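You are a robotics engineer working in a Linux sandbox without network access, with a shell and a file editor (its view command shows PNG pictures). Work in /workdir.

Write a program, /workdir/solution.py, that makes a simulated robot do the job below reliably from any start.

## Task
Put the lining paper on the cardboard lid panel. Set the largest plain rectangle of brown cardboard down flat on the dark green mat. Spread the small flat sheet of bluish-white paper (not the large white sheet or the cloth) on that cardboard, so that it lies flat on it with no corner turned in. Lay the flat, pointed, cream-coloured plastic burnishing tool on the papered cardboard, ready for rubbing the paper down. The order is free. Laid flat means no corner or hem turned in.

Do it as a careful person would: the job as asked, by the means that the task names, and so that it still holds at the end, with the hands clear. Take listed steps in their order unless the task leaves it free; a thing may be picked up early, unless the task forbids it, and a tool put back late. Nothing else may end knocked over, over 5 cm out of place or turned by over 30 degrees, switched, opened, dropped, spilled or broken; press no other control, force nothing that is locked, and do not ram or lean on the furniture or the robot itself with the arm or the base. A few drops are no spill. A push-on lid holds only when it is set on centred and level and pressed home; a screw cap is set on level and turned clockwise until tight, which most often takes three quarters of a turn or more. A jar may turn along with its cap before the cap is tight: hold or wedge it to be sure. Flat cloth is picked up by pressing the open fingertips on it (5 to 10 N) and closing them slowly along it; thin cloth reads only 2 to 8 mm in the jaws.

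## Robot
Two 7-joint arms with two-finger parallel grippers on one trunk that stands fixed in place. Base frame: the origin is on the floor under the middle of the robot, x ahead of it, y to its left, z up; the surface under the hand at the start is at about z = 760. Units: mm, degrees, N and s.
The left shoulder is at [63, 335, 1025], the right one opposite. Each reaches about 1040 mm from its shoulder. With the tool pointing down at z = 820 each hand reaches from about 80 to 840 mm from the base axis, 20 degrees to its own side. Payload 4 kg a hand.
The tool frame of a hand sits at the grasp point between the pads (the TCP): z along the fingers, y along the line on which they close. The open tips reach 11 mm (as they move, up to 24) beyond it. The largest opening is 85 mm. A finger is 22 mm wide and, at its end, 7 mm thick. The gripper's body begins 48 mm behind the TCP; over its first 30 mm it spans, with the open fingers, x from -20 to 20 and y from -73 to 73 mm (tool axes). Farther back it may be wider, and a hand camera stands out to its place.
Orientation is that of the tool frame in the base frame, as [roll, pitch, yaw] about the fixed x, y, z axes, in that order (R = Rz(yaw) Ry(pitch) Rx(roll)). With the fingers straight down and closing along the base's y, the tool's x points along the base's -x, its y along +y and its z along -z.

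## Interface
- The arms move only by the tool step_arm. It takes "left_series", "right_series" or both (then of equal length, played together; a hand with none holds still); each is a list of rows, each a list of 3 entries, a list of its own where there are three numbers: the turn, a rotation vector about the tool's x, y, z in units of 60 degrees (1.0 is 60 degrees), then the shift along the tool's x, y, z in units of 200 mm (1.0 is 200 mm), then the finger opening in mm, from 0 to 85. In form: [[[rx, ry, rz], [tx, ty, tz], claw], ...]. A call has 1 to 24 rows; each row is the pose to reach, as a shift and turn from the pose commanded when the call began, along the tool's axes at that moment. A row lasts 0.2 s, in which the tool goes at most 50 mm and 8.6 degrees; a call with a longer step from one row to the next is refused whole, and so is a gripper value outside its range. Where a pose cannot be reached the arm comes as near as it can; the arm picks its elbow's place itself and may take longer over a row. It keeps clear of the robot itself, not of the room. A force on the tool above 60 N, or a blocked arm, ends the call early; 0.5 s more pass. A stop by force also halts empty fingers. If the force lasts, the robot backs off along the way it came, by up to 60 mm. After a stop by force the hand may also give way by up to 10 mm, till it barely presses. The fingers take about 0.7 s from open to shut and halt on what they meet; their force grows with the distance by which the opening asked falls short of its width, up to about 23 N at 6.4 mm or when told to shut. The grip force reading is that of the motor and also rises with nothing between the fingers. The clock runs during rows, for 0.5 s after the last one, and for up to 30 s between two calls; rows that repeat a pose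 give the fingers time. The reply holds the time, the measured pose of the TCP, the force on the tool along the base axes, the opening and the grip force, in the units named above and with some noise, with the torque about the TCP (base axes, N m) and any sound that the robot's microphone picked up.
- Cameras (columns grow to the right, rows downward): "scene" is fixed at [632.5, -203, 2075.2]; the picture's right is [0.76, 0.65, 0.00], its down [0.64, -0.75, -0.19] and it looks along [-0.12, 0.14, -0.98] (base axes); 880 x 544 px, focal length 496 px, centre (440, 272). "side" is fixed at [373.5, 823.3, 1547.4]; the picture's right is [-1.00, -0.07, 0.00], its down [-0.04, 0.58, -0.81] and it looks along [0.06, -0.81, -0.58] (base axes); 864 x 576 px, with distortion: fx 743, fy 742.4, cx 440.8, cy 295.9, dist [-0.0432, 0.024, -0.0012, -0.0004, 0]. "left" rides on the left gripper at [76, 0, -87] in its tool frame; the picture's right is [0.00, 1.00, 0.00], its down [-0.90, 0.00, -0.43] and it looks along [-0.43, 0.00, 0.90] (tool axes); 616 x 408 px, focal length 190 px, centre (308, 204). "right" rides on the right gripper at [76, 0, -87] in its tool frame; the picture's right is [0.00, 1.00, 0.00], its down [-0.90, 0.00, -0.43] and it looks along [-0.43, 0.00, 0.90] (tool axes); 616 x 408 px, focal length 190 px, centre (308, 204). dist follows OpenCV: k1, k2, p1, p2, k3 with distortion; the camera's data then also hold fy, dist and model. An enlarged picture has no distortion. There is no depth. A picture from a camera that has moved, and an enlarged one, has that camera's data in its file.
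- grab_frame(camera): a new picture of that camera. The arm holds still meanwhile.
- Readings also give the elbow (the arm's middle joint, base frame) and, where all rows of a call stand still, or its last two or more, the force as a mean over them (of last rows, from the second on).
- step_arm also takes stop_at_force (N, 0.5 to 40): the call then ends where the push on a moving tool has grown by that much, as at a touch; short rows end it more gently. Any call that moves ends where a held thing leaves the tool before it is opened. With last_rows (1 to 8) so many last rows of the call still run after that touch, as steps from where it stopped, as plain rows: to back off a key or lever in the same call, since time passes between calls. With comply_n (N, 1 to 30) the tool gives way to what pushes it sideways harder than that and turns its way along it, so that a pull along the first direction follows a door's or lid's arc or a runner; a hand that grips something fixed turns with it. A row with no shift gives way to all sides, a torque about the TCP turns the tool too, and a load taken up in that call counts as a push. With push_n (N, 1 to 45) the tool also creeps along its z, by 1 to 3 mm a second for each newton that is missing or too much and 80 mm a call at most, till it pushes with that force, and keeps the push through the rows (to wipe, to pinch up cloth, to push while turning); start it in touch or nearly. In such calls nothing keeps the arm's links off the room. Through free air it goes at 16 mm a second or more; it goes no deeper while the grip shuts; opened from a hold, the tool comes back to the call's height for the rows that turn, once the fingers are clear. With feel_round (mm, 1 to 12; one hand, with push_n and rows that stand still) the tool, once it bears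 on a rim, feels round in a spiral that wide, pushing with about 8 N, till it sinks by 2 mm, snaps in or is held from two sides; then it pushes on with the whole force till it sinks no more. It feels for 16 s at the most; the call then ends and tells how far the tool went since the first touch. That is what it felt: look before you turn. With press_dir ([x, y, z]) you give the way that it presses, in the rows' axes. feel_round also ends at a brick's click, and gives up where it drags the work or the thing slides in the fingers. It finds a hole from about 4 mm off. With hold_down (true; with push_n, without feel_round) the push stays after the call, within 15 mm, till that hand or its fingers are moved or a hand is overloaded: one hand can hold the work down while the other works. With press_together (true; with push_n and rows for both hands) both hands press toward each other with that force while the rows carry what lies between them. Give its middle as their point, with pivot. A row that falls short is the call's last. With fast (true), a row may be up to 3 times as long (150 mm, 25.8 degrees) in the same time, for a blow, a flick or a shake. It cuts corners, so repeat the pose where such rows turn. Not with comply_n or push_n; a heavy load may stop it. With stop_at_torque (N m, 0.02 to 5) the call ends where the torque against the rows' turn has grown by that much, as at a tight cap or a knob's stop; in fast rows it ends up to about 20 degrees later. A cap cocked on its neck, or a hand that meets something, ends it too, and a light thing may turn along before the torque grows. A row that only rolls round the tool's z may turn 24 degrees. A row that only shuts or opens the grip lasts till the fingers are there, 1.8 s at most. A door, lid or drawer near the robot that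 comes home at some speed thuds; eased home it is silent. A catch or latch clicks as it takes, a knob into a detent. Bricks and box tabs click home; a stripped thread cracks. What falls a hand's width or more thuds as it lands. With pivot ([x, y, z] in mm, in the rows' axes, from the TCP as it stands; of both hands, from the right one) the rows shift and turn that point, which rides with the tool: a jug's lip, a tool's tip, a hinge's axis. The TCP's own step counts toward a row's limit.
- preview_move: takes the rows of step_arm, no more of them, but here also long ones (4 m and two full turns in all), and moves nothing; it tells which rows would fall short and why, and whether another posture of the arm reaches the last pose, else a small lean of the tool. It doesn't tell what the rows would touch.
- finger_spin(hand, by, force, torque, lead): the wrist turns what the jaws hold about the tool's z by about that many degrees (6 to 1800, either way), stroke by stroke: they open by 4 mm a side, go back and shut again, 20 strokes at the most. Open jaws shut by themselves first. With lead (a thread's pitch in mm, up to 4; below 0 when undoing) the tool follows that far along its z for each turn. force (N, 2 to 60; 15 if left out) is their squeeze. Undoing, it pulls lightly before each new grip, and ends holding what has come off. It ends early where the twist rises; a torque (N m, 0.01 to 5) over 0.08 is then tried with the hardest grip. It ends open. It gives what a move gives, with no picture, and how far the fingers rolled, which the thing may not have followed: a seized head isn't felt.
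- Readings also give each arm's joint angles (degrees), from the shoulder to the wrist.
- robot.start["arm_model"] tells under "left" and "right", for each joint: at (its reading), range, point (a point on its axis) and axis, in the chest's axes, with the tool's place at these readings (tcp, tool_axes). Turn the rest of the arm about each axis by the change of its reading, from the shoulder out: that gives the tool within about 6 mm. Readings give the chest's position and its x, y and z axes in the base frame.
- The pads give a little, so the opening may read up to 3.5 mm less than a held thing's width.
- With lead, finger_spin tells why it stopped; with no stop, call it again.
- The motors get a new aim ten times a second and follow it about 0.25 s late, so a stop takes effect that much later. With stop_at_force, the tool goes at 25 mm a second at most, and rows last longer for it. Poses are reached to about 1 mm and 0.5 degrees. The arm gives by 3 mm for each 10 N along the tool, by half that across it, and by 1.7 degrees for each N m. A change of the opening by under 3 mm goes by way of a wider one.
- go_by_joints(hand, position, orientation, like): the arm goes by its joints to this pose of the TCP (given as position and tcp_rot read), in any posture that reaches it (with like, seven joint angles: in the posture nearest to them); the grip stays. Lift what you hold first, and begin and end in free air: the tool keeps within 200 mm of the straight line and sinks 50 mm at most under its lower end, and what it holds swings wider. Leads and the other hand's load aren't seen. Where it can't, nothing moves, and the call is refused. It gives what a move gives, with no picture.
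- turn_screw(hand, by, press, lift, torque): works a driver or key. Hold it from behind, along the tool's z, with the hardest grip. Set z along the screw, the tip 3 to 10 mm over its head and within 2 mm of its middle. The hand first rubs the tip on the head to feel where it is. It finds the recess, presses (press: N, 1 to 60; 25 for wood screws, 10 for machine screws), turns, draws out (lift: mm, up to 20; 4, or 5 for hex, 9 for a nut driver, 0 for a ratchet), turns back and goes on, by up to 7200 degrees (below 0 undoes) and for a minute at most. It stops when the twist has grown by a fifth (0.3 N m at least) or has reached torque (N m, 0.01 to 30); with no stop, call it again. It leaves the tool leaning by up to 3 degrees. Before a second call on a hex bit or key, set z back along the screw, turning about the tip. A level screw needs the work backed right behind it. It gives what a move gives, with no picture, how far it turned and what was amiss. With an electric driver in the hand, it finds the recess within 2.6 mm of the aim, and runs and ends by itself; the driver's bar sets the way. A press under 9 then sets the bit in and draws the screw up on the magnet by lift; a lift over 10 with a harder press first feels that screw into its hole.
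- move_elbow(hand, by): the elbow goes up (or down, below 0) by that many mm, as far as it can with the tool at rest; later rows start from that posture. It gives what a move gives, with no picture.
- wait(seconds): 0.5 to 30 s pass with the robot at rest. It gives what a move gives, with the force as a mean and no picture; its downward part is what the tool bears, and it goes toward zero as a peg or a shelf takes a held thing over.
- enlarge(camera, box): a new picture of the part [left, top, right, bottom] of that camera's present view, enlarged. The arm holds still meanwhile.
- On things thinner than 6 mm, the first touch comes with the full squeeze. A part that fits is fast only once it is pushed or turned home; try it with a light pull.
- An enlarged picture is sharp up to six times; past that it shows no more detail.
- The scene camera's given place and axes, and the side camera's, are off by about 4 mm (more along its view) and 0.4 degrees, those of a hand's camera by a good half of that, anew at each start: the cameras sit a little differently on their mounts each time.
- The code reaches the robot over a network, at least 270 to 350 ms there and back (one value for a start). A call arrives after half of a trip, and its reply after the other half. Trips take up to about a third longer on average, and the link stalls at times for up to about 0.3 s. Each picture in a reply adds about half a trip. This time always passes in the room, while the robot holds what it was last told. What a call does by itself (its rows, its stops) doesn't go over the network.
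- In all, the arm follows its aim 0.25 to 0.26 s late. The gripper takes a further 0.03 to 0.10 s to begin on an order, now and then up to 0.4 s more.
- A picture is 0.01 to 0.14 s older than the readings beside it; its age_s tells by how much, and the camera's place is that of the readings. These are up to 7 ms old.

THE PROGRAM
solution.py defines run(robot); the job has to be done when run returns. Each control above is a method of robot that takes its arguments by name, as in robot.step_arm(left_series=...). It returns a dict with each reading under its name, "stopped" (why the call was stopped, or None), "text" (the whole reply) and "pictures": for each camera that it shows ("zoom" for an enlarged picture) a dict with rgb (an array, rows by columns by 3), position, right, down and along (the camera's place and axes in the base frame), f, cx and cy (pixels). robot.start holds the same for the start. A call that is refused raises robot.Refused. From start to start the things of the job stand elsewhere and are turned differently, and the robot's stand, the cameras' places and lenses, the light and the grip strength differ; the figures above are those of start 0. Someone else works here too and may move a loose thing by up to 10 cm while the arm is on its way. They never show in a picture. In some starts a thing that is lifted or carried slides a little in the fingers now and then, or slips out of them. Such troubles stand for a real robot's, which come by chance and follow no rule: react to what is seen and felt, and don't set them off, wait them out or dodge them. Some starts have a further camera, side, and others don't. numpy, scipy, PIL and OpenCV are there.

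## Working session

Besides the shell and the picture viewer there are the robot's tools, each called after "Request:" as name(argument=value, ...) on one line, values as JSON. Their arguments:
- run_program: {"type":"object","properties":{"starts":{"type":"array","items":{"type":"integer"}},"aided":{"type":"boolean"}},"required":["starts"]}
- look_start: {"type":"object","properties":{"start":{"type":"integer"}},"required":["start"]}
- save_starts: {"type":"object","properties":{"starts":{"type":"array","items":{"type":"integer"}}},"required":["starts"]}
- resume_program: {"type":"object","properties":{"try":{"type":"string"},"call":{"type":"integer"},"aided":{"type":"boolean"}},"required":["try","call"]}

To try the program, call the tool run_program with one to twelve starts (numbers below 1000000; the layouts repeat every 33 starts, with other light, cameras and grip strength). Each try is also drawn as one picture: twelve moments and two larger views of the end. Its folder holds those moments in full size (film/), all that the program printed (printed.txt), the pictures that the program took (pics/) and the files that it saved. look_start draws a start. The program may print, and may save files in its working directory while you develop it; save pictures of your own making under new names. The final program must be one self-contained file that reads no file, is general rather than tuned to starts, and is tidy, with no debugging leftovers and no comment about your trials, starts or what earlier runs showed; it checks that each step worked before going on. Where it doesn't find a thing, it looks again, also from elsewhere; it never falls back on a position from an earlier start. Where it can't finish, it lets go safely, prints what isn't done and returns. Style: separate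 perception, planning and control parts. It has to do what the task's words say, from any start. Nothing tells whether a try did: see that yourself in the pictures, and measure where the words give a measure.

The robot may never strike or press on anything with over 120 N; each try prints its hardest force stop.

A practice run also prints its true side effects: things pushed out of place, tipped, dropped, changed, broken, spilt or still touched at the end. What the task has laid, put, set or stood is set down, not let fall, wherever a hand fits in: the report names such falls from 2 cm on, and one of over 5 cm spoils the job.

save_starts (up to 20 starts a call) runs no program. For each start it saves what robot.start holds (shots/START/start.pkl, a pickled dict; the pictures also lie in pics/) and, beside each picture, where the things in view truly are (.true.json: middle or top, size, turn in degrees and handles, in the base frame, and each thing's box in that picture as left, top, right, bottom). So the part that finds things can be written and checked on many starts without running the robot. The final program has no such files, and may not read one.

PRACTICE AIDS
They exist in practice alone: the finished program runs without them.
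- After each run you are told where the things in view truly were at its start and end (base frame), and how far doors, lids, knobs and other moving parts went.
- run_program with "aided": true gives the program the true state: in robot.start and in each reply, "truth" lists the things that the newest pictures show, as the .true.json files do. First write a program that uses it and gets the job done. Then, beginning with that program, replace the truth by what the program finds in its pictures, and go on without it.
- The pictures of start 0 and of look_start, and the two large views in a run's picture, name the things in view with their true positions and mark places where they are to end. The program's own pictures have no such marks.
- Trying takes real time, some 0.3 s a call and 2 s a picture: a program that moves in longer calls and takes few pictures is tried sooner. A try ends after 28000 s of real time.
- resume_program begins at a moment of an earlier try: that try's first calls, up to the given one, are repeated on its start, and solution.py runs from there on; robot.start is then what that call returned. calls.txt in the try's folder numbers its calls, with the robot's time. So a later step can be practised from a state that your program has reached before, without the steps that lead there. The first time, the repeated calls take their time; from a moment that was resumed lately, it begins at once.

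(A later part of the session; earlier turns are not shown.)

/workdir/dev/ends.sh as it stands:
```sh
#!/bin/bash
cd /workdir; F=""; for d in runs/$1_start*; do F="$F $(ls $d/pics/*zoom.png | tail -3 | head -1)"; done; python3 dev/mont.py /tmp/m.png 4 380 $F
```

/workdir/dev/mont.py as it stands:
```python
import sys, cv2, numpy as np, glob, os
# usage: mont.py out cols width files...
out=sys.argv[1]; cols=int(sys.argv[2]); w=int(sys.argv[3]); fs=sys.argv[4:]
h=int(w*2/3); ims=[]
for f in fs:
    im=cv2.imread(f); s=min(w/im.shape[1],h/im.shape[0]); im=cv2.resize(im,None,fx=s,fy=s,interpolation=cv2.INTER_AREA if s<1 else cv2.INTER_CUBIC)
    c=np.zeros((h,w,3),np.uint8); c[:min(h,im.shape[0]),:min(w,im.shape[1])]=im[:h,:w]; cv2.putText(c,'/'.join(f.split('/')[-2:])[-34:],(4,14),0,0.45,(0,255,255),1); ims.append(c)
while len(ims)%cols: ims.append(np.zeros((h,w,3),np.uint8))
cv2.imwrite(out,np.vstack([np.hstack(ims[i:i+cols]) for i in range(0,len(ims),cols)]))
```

View /tmp/m.png

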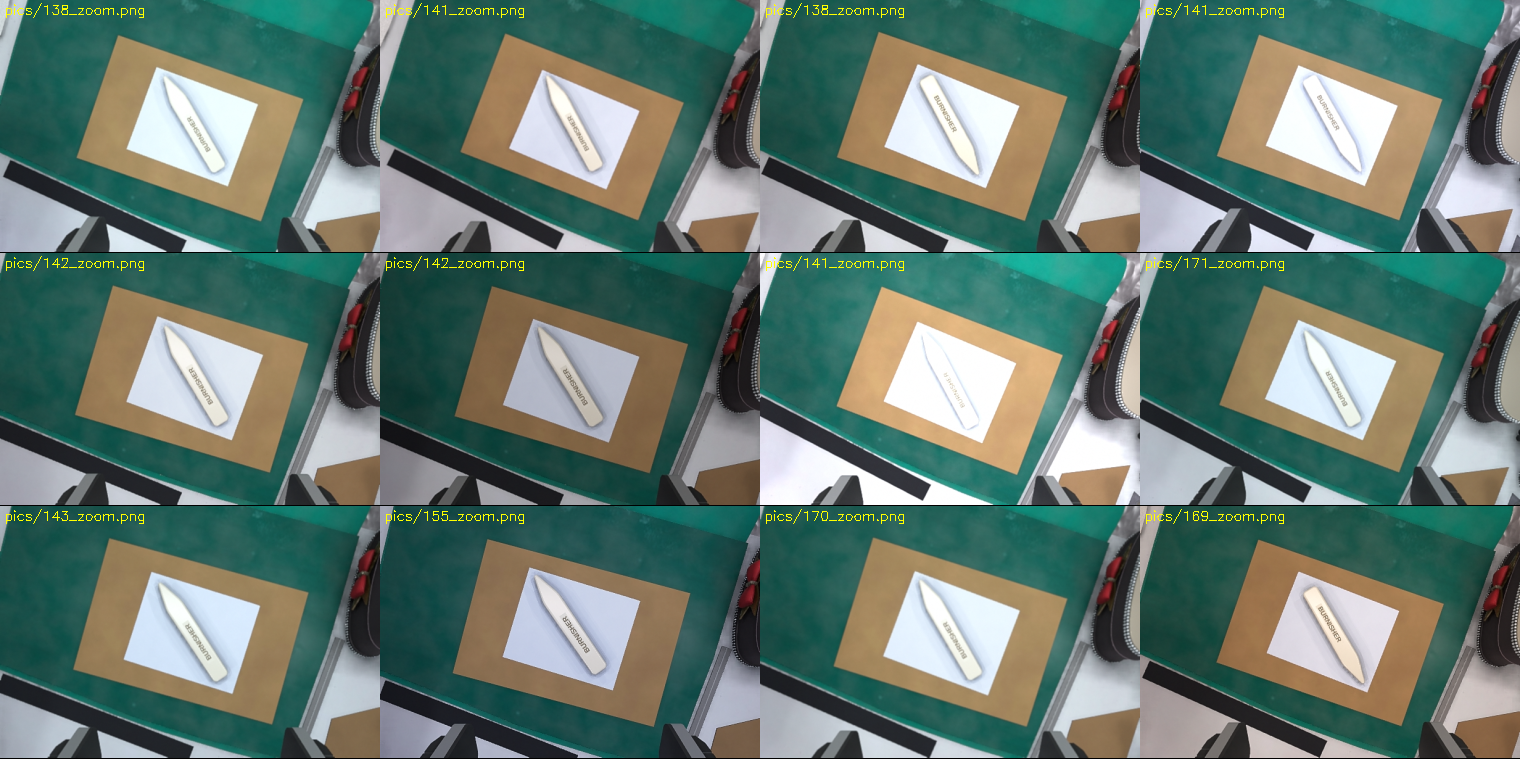

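Request:
run_program(starts=[142,143,144,145,146,147,148,149,150,151,152])

```text
start 142: the program ran to its end; ended at 232 s after 111 calls; force stops 0; side effects: none; picture: runs/026_start142/film.png
truly, at the start (base frame, mm): lid panel middle [469.0, 130.0, 909.0], turned 0.0 degrees; craft mat middle [779.0, -164.0, 764.0], turned -90.0 degrees; lining paper middle [460.0, -200.0, 760.0]; lid panel top [469.0, 130.0, 911.0], turned 0.0 degrees; burnisher middle [309.0, -258.0, 764.0], turned 120.0 degrees; keepsake box lid middle [497.0, 130.0, 888.0], turned to -0.0 degrees (shut 0.0, open 110.0); keepsake box middle [501.0, 130.0, 822.0], turned -90.0 degrees; keepsake box drawer middle [483.0, 130.0, 782.0], slid to -0.0 (shut 0.0, open 95.0); foam strip middle [614.0, -113.0, 761.0], turned 84.0 degrees
truly, at the end (base frame, mm): lid panel middle [752.0, -205.0, 767.0], turned -90.0 degrees; craft mat middle [779.0, -164.0, 764.0], turned -90.0 degrees; lining paper middle [748.0, -212.0, 769.0]; lid panel top [752.0, -205.0, 768.0], turned -90.0 degrees; burnisher middle [753.0, -203.0, 773.0], turned 48.0 degrees; foam strip middle [614.0, -113.0, 761.0], turned 84.0 degrees; straightedge middle [696.0, -389.0, 761.0], turned 174.0 degrees; desk pad middle [807.0, -163.0, 768.0], turned -90.0 degrees; cardboard offcut middle [649.0, -459.0, 761.0], turned -90.0 degrees; glitter lid middle [871.0, -430.0, 829.0], turned -90.0 degrees; white paint cap middle [632.0, -529.0, 824.0], turned 130.0 degrees; lime paint cap middle [604.0, -527.0, 806.0], turned 140.0 degrees; trinket box middle [871.0, -425.0, 797.0], turned -90.0 degrees; paint bottle middle [632.0, -529.0, 793.0], turned 130.0 degrees; bow middle [489.0, -462.0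, 765.0], turned -95.0 degrees; paint bottle middle [604.0, -527.0, 784.0], turned 140.0 degrees
truly, parts that move: keepsake box lid turns from 0 (shut) to 110 (open) degrees: -0 at the start, -0 to -0 on the way, -0 at the end; keepsake box drawer slides from 0 (shut) to 95 (open) mm: -0 at the start, -0 to -0 on the way, 0 at the end; punch lever turns from 0 (shut) to 26 (open) degrees: -0 at the start, -0 to -0 on the way, -0 at the end
Done: the panel is on the mat, the paper on the panel and the burnisher on the paper.

start 143: the program ran to its end; ended at 251 s after 116 calls; force stops 0; side effects: none; picture: runs/026_start143/film.png
truly, at the start (base frame, mm): lid panel middle [469.0, 280.0, 909.0], turned 0.0 degrees; craft mat middle [779.0, -14.0, 764.0], turned -90.0 degrees; lining paper middle [460.0, -50.0, 760.0]; lid panel top [469.0, 280.0, 911.0], turned 0.0 degrees; burnisher middle [383.0, -192.0, 764.0], turned -83.0 degrees; keepsake box lid middle [497.0, 280.0, 888.0], turned to -0.0 degrees (shut 0.0, open 110.0); keepsake box middle [501.0, 280.0, 822.0], turned -90.0 degrees; keepsake box drawer middle [483.0, 280.0, 782.0], slid to -0.0 (shut 0.0, open 95.0)
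truly, at the end (base frame, mm): lid panel middle [757.0, -60.0, 767.0], turned -90.0 degrees; craft mat middle [779.0, -14.0, 764.0], turned -90.0 degrees; lining paper middle [755.0, -63.0, 769.0]; lid panel top [757.0, -60.0, 768.0], turned -90.0 degrees; burnisher middle [757.0, -59.0, 773.0], turned 49.0 degrees; straightedge middle [696.0, -239.0, 761.0], turned 174.0 degrees; foam strip middle [614.0, 37.0, 761.0], turned 84.0 degrees; desk pad middle [807.0, -13.0, 768.0], turned -90.0 degrees; cardboard offcut middle [649.0, -309.0, 761.0], turned -90.0 degrees; glitter lid middle [871.0, -280.0, 829.0], turned -90.0 degrees; white paint cap middle [632.0, -379.0, 824.0], turned 130.0 degrees; lime paint cap middle [604.0, -377.0, 806.0], turned 140.0 degrees; trinket box middle [871.0, -275.0, 797.0], turned -90.0 degrees; paint bottle middle [632.0, -379.0, 793.0], turned 130.0 degrees; red lid middle [737.0, -394.0, 826.0], turned -90.0 degrees; paint bottle middle [604.0, -377.0, 784.0], turned 140.0 degrees
truly, parts that move: keepsake box lid turns from 0 (shut) to 110 (open) degrees: -0 at the start, -0 to -0 on the way, -0 at the end; keepsake box drawer slides from 0 (shut) to 95 (open) mm: -0 at the start, -0 to -0 on the way, 0 at the end
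Done: the panel is on the mat, the paper on the panel and the burnisher on the paper.

start 144: the program ran to its end; ended at 243 s after 115 calls; force stops 0; side effects: none; picture: runs/026_start144/film.png
truly, at the start (base frame, mm): lid panel middle [519.0, 230.0, 909.0], turned 0.0 degrees; craft mat middle [829.0, -64.0, 764.0], turned -90.0 degrees; lining paper middle [510.0, -100.0, 760.0]; lid panel top [519.0, 230.0, 911.0], turned 0.0 degrees; burnisher middle [284.0, -255.0, 764.0], turned -74.0 degrees; keepsake box lid middle [547.0, 230.0, 888.0], turned to -0.0 degrees (shut 0.0, open 110.0); keepsake box middle [551.0, 230.0, 822.0], turned -90.0 degrees; keepsake box drawer middle [533.0, 230.0, 782.0], slid to -0.0 (shut 0.0, open 95.0)
truly, at the end (base frame, mm): lid panel middle [811.0, -113.0, 767.0], turned -91.0 degrees; craft mat middle [829.0, -64.0, 764.0], turned -90.0 degrees; lining paper middle [814.0, -116.0, 769.0]; lid panel top [811.0, -113.0, 768.0], turned -91.0 degrees; burnisher middle [820.0, -113.0, 773.0], turned 48.0 degrees; straightedge middle [746.0, -289.0, 761.0], turned 174.0 degrees; foam strip middle [664.0, -13.0, 761.0], turned 84.0 degrees; desk pad middle [857.0, -63.0, 768.0], turned -90.0 degrees; cardboard offcut middle [699.0, -359.0, 761.0], turned -90.0 degrees; glitter lid middle [921.0, -330.0, 829.0], turned -90.0 degrees; white paint cap middle [682.0, -429.0, 824.0], turned 130.0 degrees; trinket box middle [921.0, -325.0, 797.0], turned -90.0 degrees; lime paint cap middle [654.0, -427.0, 806.0], turned 140.0 degrees; paint bottle middle [682.0, -429.0, 793.0], turned 130.0 degrees; red lid middle [787.0, -444.0, 826.0], turned -90.0 degrees; paint bottle middle [654.0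, -427.0, 784.0], turned 140.0 degrees
truly, parts that move: keepsake box lid turns from 0 (shut) to 110 (open) degrees: -0 at the start, -0 to -0 on the way, -0 at the end; keepsake box drawer slides from 0 (shut) to 95 (open) mm: -0 at the start, -0 to -0 on the way, 0 at the end; punch lever turns from 0 (shut) to 26 (open) degrees: -0 at the start, -0 to -0 on the way, -0 at the end
Done: the panel is on the mat, the paper on the panel and the burnisher on the paper.

start 145: the program ran to its end; ended at 254 s after 122 calls; force stops 0; side effects: none; picture: runs/026_start145/film.png
truly, at the start (base frame, mm): lid panel middle [519.0, 280.0, 909.0], turned 0.0 degrees; craft mat middle [829.0, -14.0, 764.0], turned -90.0 degrees; lining paper middle [510.0, -50.0, 760.0]; lid panel top [519.0, 280.0, 911.0], turned 0.0 degrees; burnisher middle [444.0, -508.0, 764.0], turned 98.0 degrees; keepsake box lid middle [547.0, 280.0, 888.0], turned to -0.0 degrees (shut 0.0, open 110.0); keepsake box middle [551.0, 280.0, 822.0], turned -90.0 degrees
truly, at the end (base frame, mm): lid panel middle [813.0, -55.0, 767.0], turned -90.0 degrees; craft mat middle [829.0, -14.0, 764.0], turned -90.0 degrees; lining paper middle [815.0, -59.0, 769.0]; lid panel top [813.0, -55.0, 768.0], turned -90.0 degrees; burnisher middle [813.0, -64.0, 773.0], turned -132.0 degrees; straightedge middle [746.0, -239.0, 761.0], turned 174.0 degrees; foam strip middle [664.0, 37.0, 761.0], turned 84.0 degrees; desk pad middle [857.0, -13.0, 768.0], turned -90.0 degrees; glitter lid middle [921.0, -280.0, 829.0], turned -90.0 degrees; cardboard offcut middle [699.0, -309.0, 761.0], turned -90.0 degrees; white paint cap middle [682.0, -379.0, 824.0], turned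 130.0 degrees; trinket box middle [921.0, -275.0, 797.0], turned -90.0 degrees; lime paint cap middle [654.0, -377.0, 806.0], turned 140.0 degrees; red lid middle [787.0, -394.0, 826.0], turned -90.0 degrees; paint bottle middle [682.0, -379.0, 793.0], turned 130.0 degrees; paint bottle middle [654.0, -377.0, 784.0], turned 140.0 degrees
truly, parts that move: keepsake box lid turns from 0 (shut) to 110 (open) degrees: -0 at the start, -0 to -0 on the way, -0 at the end; keepsake box drawer slides from 0 (shut) to 95 (open) mm: -0 at the start, -0 to -0 on the way, -0 at the end
Done: the panel is on the mat, the paper on the panel and the burnisher on the paper.

start 146: the program ran to its end; ended at 239 s after 111 calls; force stops 0; side effects: none; picture: runs/026_start146/film.png
truly, at the start (base frame, mm): lid panel middle [469.0, 280.0, 909.0], turned 0.0 degrees; craft mat middle [779.0, -14.0, 764.0], turned -90.0 degrees; lining paper middle [460.0, -50.0, 760.0]; lid panel top [469.0, 280.0, 911.0], turned 0.0 degrees; burnisher middle [326.0, -202.0, 764.0], turned 67.0 degrees; keepsake box lid middle [497.0, 280.0, 888.0], turned to -0.0 degrees (shut 0.0, open 110.0); keepsake box middle [501.0, 280.0, 822.0], turned -90.0 degrees; keepsake box drawer middle [483.0, 280.0, 782.0], slid to -0.0 (shut 0.0, open 95.0)
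truly, at the end (base frame, mm): lid panel middle [776.0, -47.0, 767.0], turned -85.0 degrees; craft mat middle [779.0, -14.0, 764.0], turned -90.0 degrees; lining paper middle [777.0, -47.0, 769.0]; lid panel top [776.0, -47.0, 768.0], turned -85.0 degrees; burnisher middle [773.0, -52.0, 773.0], turned -128.0 degrees; foam strip middle [614.0, 37.0, 761.0], turned 84.0 degrees; desk pad middle [807.0, -13.0, 768.0], turned -90.0 degrees; straightedge middle [696.0, -239.0, 761.0], turned 174.0 degrees; glitter lid middle [871.0, -280.0, 829.0], turned -90.0 degrees; cardboard offcut middle [649.0, -309.0, 761.0], turned -90.0 degrees; trinket box middle [871.0, -275.0, 797.0], turned -90.0 degrees; white paint cap middle [632.0, -379.0, 824.0], turned 130.0 degrees; keepsake box lid middle [497.0, 280.0, 888.0], turned to -0.0 degrees (shut 0.0, open 110.0); lime paint cap middle [604.0, -377.0, 806.0], turned 140.0 degrees; red lid middle [737.0, -394.0, 826.0], turned -90.0 degrees; paint bottle middle [632.0, -379.0, 793.0], turned 130.0 degrees
truly, parts that move: keepsake box lid turns from 0 (shut) to 110 (open) degrees: -0 at the start, -0 to -0 on the way, -0 at the end; keepsake box drawer slides from 0 (shut) to 95 (open) mm: -0 at the start, -0 to -0 on the way, 0 at the end
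Done: the panel is on the mat, the paper on the panel and the burnisher on the paper.

start 147: the program ran to its end; ended at 246 s after 112 calls; force stops 0; side effects: none; picture: runs/026_start147/film.png
truly, at the start (base frame, mm): lid panel middle [519.0, 180.0, 909.0], turned 0.0 degrees; craft mat middle [829.0, -113.0, 764.0], turned -90.0 degrees; lining paper middle [510.0, -150.0, 760.0]; lid panel top [519.0, 180.0, 911.0], turned 0.0 degrees; burnisher middle [355.0, -337.0, 764.0], turned -96.0 degrees; keepsake box lid middle [547.0, 180.0, 888.0], turned to -0.0 degrees (shut 0.0, open 110.0); keepsake box middle [551.0, 180.0, 822.0], turned -90.0 degrees; keepsake box drawer middle [533.0, 180.0, 782.0], slid to -0.0 (shut 0.0, open 95.0); bow middle [539.0, -412.0, 765.0], turned -95.0 degrees
truly, at the end (base frame, mm): lid panel middle [806.0, -163.0, 767.0], turned -90.0 degrees; craft mat middle [829.0, -113.0, 764.0], turned -90.0 degrees; lining paper middle [800.0, -170.0, 769.0]; lid panel top [806.0, -163.0, 768.0], turned -90.0 degrees; burnisher middle [804.0, -164.0, 773.0], turned 50.0 degrees; foam strip middle [664.0, -63.0, 761.0], turned 84.0 degrees; straightedge middle [746.0, -339.0, 761.0], turned 174.0 degrees; desk pad middle [857.0, -112.0, 768.0], turned -90.0 degrees; cardboard offcut middle [699.0, -409.0, 761.0], turned -90.0 degrees; white paint cap middle [682.0, -479.0, 824.0], turned 130.0 degrees; glitter lid middle [921.0, -380.0, 829.0], turned -90.0 degrees; lime paint cap middle [654.0, -477.0, 806.0], turned 140.0 degrees; paint bottle middle [682.0, -479.0, 793.0], turned 130.0 degrees; trinket box middle [921.0, -374.0, 797.0], turned -90.0 degrees; bow middle [539.0, -412.0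, 765.0], turned -95.0 degrees; paint bottle middle [654.0, -477.0, 784.0], turned 140.0 degrees
truly, parts that move: keepsake box lid turns from 0 (shut) to 110 (open) degrees: -0 at the start, -0 to -0 on the way, -0 at the end; keepsake box drawer slides from 0 (shut) to 95 (open) mm: -0 at the start, -0 to -0 on the way, 0 at the end; punch lever turns from 0 (shut) to 26 (open) degrees: -0 at the start, -0 to -0 on the way, -0 at the end
Done: the panel is on the mat, the paper on the panel and the burnisher on the paper.

start 148: the program ran to its end; ended at 248 s after 114 calls; force stops 0; side effects: none; picture: runs/026_start148/film.png
truly, at the start (base frame, mm): lid panel middle [519.0, 230.0, 909.0], turned 0.0 degrees; craft mat middle [829.0, -64.0, 764.0], turned -90.0 degrees; lining paper middle [510.0, -100.0, 760.0]; lid panel top [519.0, 230.0, 911.0], turned 0.0 degrees; burnisher middle [466.0, -374.0, 764.0], turned 77.0 degrees; keepsake box lid middle [547.0, 230.0, 888.0], turned to -0.0 degrees (shut 0.0, open 110.0); keepsake box middle [551.0, 230.0, 822.0], turned -90.0 degrees; keepsake box drawer middle [533.0, 230.0, 782.0], slid to -0.0 (shut 0.0, open 95.0)
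truly, at the end (base frame, mm): lid panel middle [807.0, -110.0, 767.0], turned -90.0 degrees; craft mat middle [829.0, -64.0, 764.0], turned -90.0 degrees; lining paper middle [804.0, -115.0, 769.0]; lid panel top [807.0, -110.0, 768.0], turned -90.0 degrees; burnisher middle [802.0, -117.0, 773.0], turned -133.0 degrees; foam strip middle [664.0, -13.0, 761.0], turned 84.0 degrees; straightedge middle [746.0, -289.0, 761.0], turned 174.0 degrees; desk pad middle [857.0, -63.0, 768.0], turned -90.0 degrees; cardboard offcut middle [699.0, -359.0, 761.0], turned -90.0 degrees; glitter lid middle [921.0, -330.0, 829.0], turned -90.0 degrees; white paint cap middle [682.0, -429.0, 824.0], turned 130.0 degrees; lime paint cap middle [654.0, -427.0, 806.0], turned 140.0 degrees; trinket box middle [921.0, -325.0, 797.0], turned -90.0 degrees; paint bottle middle [682.0, -429.0, 793.0], turned 130.0 degrees; red lid middle [787.0, -444.0, 826.0], turned -90.0 degrees; bow middle [539.0, -362.0, 765.0], turned -95.0 degrees
truly, parts that move: keepsake box lid turns from 0 (shut) to 110 (open) degrees: -0 at the start, -0 to -0 on the way, -0 at the end; keepsake box drawer slides from 0 (shut) to 95 (open) mm: -0 at the start, -0 to -0 on the way, 0 at the end; punch lever turns from 0 (shut) to 26 (open) degrees: -0 at the start, -0 to -0 on the way, -0 at the end
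Done: the panel is on the mat, the paper on the panel and the burnisher on the paper.

start 149: the program ran to its end; ended at 242 s after 115 calls; force stops 0; side effects: none; picture: runs/026_start149/film.png
truly, at the start (base frame, mm): lid panel middle [519.0, 230.0, 909.0], turned 0.0 degrees; craft mat middle [829.0, -64.0, 764.0], turned -90.0 degrees; lining paper middle [510.0, -100.0, 760.0]; lid panel top [519.0, 230.0, 911.0], turned 0.0 degrees; burnisher middle [317.0, -312.0, 764.0], turned -35.0 degrees; keepsake box lid middle [547.0, 230.0, 888.0], turned to -0.0 degrees (shut 0.0, open 110.0); keepsake box middle [551.0, 230.0, 822.0], turned -90.0 degrees; keepsake box drawer middle [533.0, 230.0, 782.0], slid to -0.0 (shut 0.0, open 95.0)
truly, at the end (base frame, mm): lid panel middle [807.0, -107.0, 767.0], turned -90.0 degrees; craft mat middle [829.0, -64.0, 764.0], turned -90.0 degrees; lining paper middle [804.0, -112.0, 769.0]; lid panel top [807.0, -107.0, 768.0], turned -90.0 degrees; burnisher middle [801.0, -112.0, 773.0], turned -132.0 degrees; foam strip middle [664.0, -13.0, 761.0], turned 84.0 degrees; straightedge middle [746.0, -289.0, 761.0], turned 174.0 degrees; desk pad middle [857.0, -63.0, 768.0], turned -90.0 degrees; cardboard offcut middle [699.0, -359.0, 761.0], turned -90.0 degrees; glitter lid middle [921.0, -330.0, 829.0], turned -90.0 degrees; white paint cap middle [682.0, -429.0, 824.0], turned 130.0 degrees; lime paint cap middle [654.0, -427.0, 806.0], turned 140.0 degrees; trinket box middle [921.0, -325.0, 797.0], turned -90.0 degrees; paint bottle middle [682.0, -429.0, 793.0], turned 130.0 degrees; red lid middle [787.0, -444.0, 826.0], turned -90.0 degrees; bow middle [539.0, -362.0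, 765.0], turned -95.0 degrees
truly, parts that move: keepsake box lid turns from 0 (shut) to 110 (open) degrees: -0 at the start, -0 to -0 on the way, -0 at the end; keepsake box drawer slides from 0 (shut) to 95 (open) mm: -0 at the start, -0 to -0 on the way, 0 at the end; punch lever turns from 0 (shut) to 26 (open) degrees: -0 at the start, -0 to -0 on the way, -0 at the end
Done: the panel is on the mat, the paper on the panel and the burnisher on the paper.

start 150: the program ran to its end; ended at 229 s after 112 calls; force stops 0; side effects: none; picture: runs/026_start150/film.png
truly, at the start (base frame, mm): lid panel middle [469.0, 230.0, 909.0], turned 0.0 degrees; craft mat middle [779.0, -64.0, 764.0], turned -90.0 degrees; lining paper middle [460.0, -100.0, 760.0]; lid panel top [469.0, 230.0, 911.0], turned 0.0 degrees; burnisher middle [315.0, -225.0, 764.0], turned -124.0 degrees; keepsake box lid middle [497.0, 230.0, 888.0], turned to -0.0 degrees (shut 0.0, open 110.0); foam strip middle [614.0, -13.0, 761.0], turned 84.0 degrees; bow middle [489.0, -362.0, 765.0], turned -95.0 degrees; keepsake box middle [501.0, 230.0, 822.0], turned -90.0 degrees
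truly, at the end (base frame, mm): lid panel middle [764.0, -109.0, 767.0], turned -90.0 degrees; craft mat middle [779.0, -64.0, 764.0], turned -90.0 degrees; lining paper middle [766.0, -111.0, 769.0]; lid panel top [764.0, -109.0, 768.0], turned -90.0 degrees; burnisher middle [777.0, -103.0, 773.0], turned 46.0 degrees; foam strip middle [614.0, -13.0, 761.0], turned 84.0 degrees; straightedge middle [696.0, -289.0, 761.0], turned 174.0 degrees; desk pad middle [807.0, -63.0, 768.0], turned -90.0 degrees; glitter lid middle [871.0, -330.0, 829.0], turned -90.0 degrees; cardboard offcut middle [649.0, -359.0, 761.0], turned -90.0 degrees; white paint cap middle [632.0, -429.0, 824.0], turned 130.0 degrees; trinket box middle [871.0, -325.0, 797.0], turned -90.0 degrees; lime paint cap middle [604.0, -427.0, 806.0], turned 140.0 degrees; red lid middle [737.0, -444.0, 826.0], turned -90.0 degrees; paint bottle middle [632.0, -429.0, 793.0], turned 130.0 degrees; paint bottle middle [604.0, -427.0, 784.0], turned 140.0 degrees
truly, parts that move: keepsake box lid turns from 0 (shut) to 110 (open) degrees: -0 at the start, -0 to -0 on the way, -0 at the end; punch lever turns from 0 (shut) to 26 (open) degrees: -0 at the start, -0 to -0 on the way, -0 at the end; keepsake box drawer slides from 0 (shut) to 95 (open) mm: -0 at the start, -0 to -0 on the way, 0 at the end
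Done: the panel is on the mat, the paper on the panel and the burnisher on the paper.

start 151: the program ran to its end; ended at 243 s after 117 calls; force stops 0; side effects: none; picture: runs/026_start151/film.png
truly, at the start (base frame, mm): lid panel middle [519.0, 280.0, 909.0], turned 0.0 degrees; craft mat middle [829.0, -14.0, 764.0], turned -90.0 degrees; lining paper middle [510.0, -50.0, 760.0]; lid panel top [519.0, 280.0, 911.0], turned 0.0 degrees; burnisher middle [303.0, -310.0, 764.0], turned 17.0 degrees; keepsake box lid middle [547.0, 280.0, 888.0], turned to -0.0 degrees (shut 0.0, open 110.0)
truly, at the end (base frame, mm): lid panel middle [810.0, -57.0, 767.0], turned -91.0 degrees; craft mat middle [829.0, -14.0, 764.0], turned -90.0 degrees; lining paper middle [812.0, -58.0, 769.0]; lid panel top [810.0, -57.0, 768.0], turned -91.0 degrees; burnisher middle [809.0, -61.0, 773.0], turned -132.0 degrees; foam strip middle [664.0, 37.0, 761.0], turned 84.0 degrees; straightedge middle [746.0, -239.0, 761.0], turned 174.0 degrees; desk pad middle [857.0, -13.0, 768.0], turned -90.0 degrees; cardboard offcut middle [699.0, -309.0, 761.0], turned -90.0 degrees; glitter lid middle [921.0, -280.0, 829.0], turned -90.0 degrees; white paint cap middle [682.0, -379.0, 824.0], turned 130.0 degrees; trinket box middle [921.0, -275.0, 797.0], turned -90.0 degrees; lime paint cap middle [654.0, -377.0, 806.0], turned 140.0 degrees; paint bottle middle [682.0, -379.0, 793.0], turned 130.0 degrees; red lid middle [787.0, -394.0, 826.0], turned -90.0 degrees; paint bottle middle [654.0, -377.0, 784.0], turned 140.0 degrees
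truly, parts that move: keepsake box lid turns from 0 (shut) to 110 (open) degrees: -0 at the start, -0 to -0 on the way, -0 at the end; keepsake box drawer slides from 0 (shut) to 95 (open) mm: -0 at the start, -0 to -0 on the way, 0 at the end
Done: the panel is on the mat, the paper on the panel and the burnisher on the paper.

start 152: the program ran to its end; ended at 246 s after 117 calls; force stops 0; side effects: none; picture: runs/026_start152/film.png
truly, at the start (base frame, mm): lid panel middle [569.0, 230.0, 909.0], turned 0.0 degrees; craft mat middle [879.0, -64.0, 764.0], turned -90.0 degrees; lining paper middle [560.0, -100.0, 760.0]; lid panel top [569.0, 230.0, 911.0], turned 0.0 degrees; burnisher middle [499.0, -376.0, 764.0], turned 79.0 degrees; keepsake box lid middle [597.0, 230.0, 888.0], turned to -0.0 degrees (shut 0.0, open 110.0); keepsake box middle [601.0, 230.0, 822.0], turned -90.0 degrees; keepsake box drawer middle [583.0, 230.0, 782.0], slid to -0.0 (shut 0.0, open 95.0)
truly, at the end (base frame, mm): lid panel middle [856.0, -107.0, 767.0], turned -90.0 degrees; craft mat middle [879.0, -64.0, 764.0], turned -90.0 degrees; lining paper middle [854.0, -114.0, 769.0]; lid panel top [856.0, -107.0, 768.0], turned -90.0 degrees; burnisher middle [847.0, -119.0, 773.0], turned -133.0 degrees; foam strip middle [714.0, -13.0, 761.0], turned 84.0 degrees; straightedge middle [796.0, -289.0, 761.0], turned 174.0 degrees; desk pad middle [907.0, -63.0, 768.0], turned -90.0 degrees; cardboard offcut middle [749.0, -359.0, 761.0], turned -90.0 degrees; glitter lid middle [971.0, -330.0, 829.0], turned -90.0 degrees; white paint cap middle [732.0, -429.0, 824.0], turned 130.0 degrees; lime paint cap middle [704.0, -427.0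, 806.0], turned 140.0 degrees; trinket box middle [971.0, -325.0, 797.0], turned -90.0 degrees; paint bottle middle [732.0, -429.0, 793.0], turned 130.0 degrees; red lid middle [837.0, -444.0, 826.0], turned -90.0 degrees; bow middle [589.0, -362.0, 765.0], turned -95.0 degrees
truly, parts that move: keepsake box lid turns from 0 (shut) to 110 (open) degrees: -0 at the start, -0 to -0 on the way, -0 at the end; keepsake box drawer slides from 0 (shut) to 95 (open) mm: -0 at the start, -0 to -0 on the way, 0 at the end
Done: the panel is on the mat, the paper on the panel and the burnisher on the paper.
```

```bash
cd /workdir; dev/ends.sh 026; cmp final.py solution.py && echo same
```

```text
same
```

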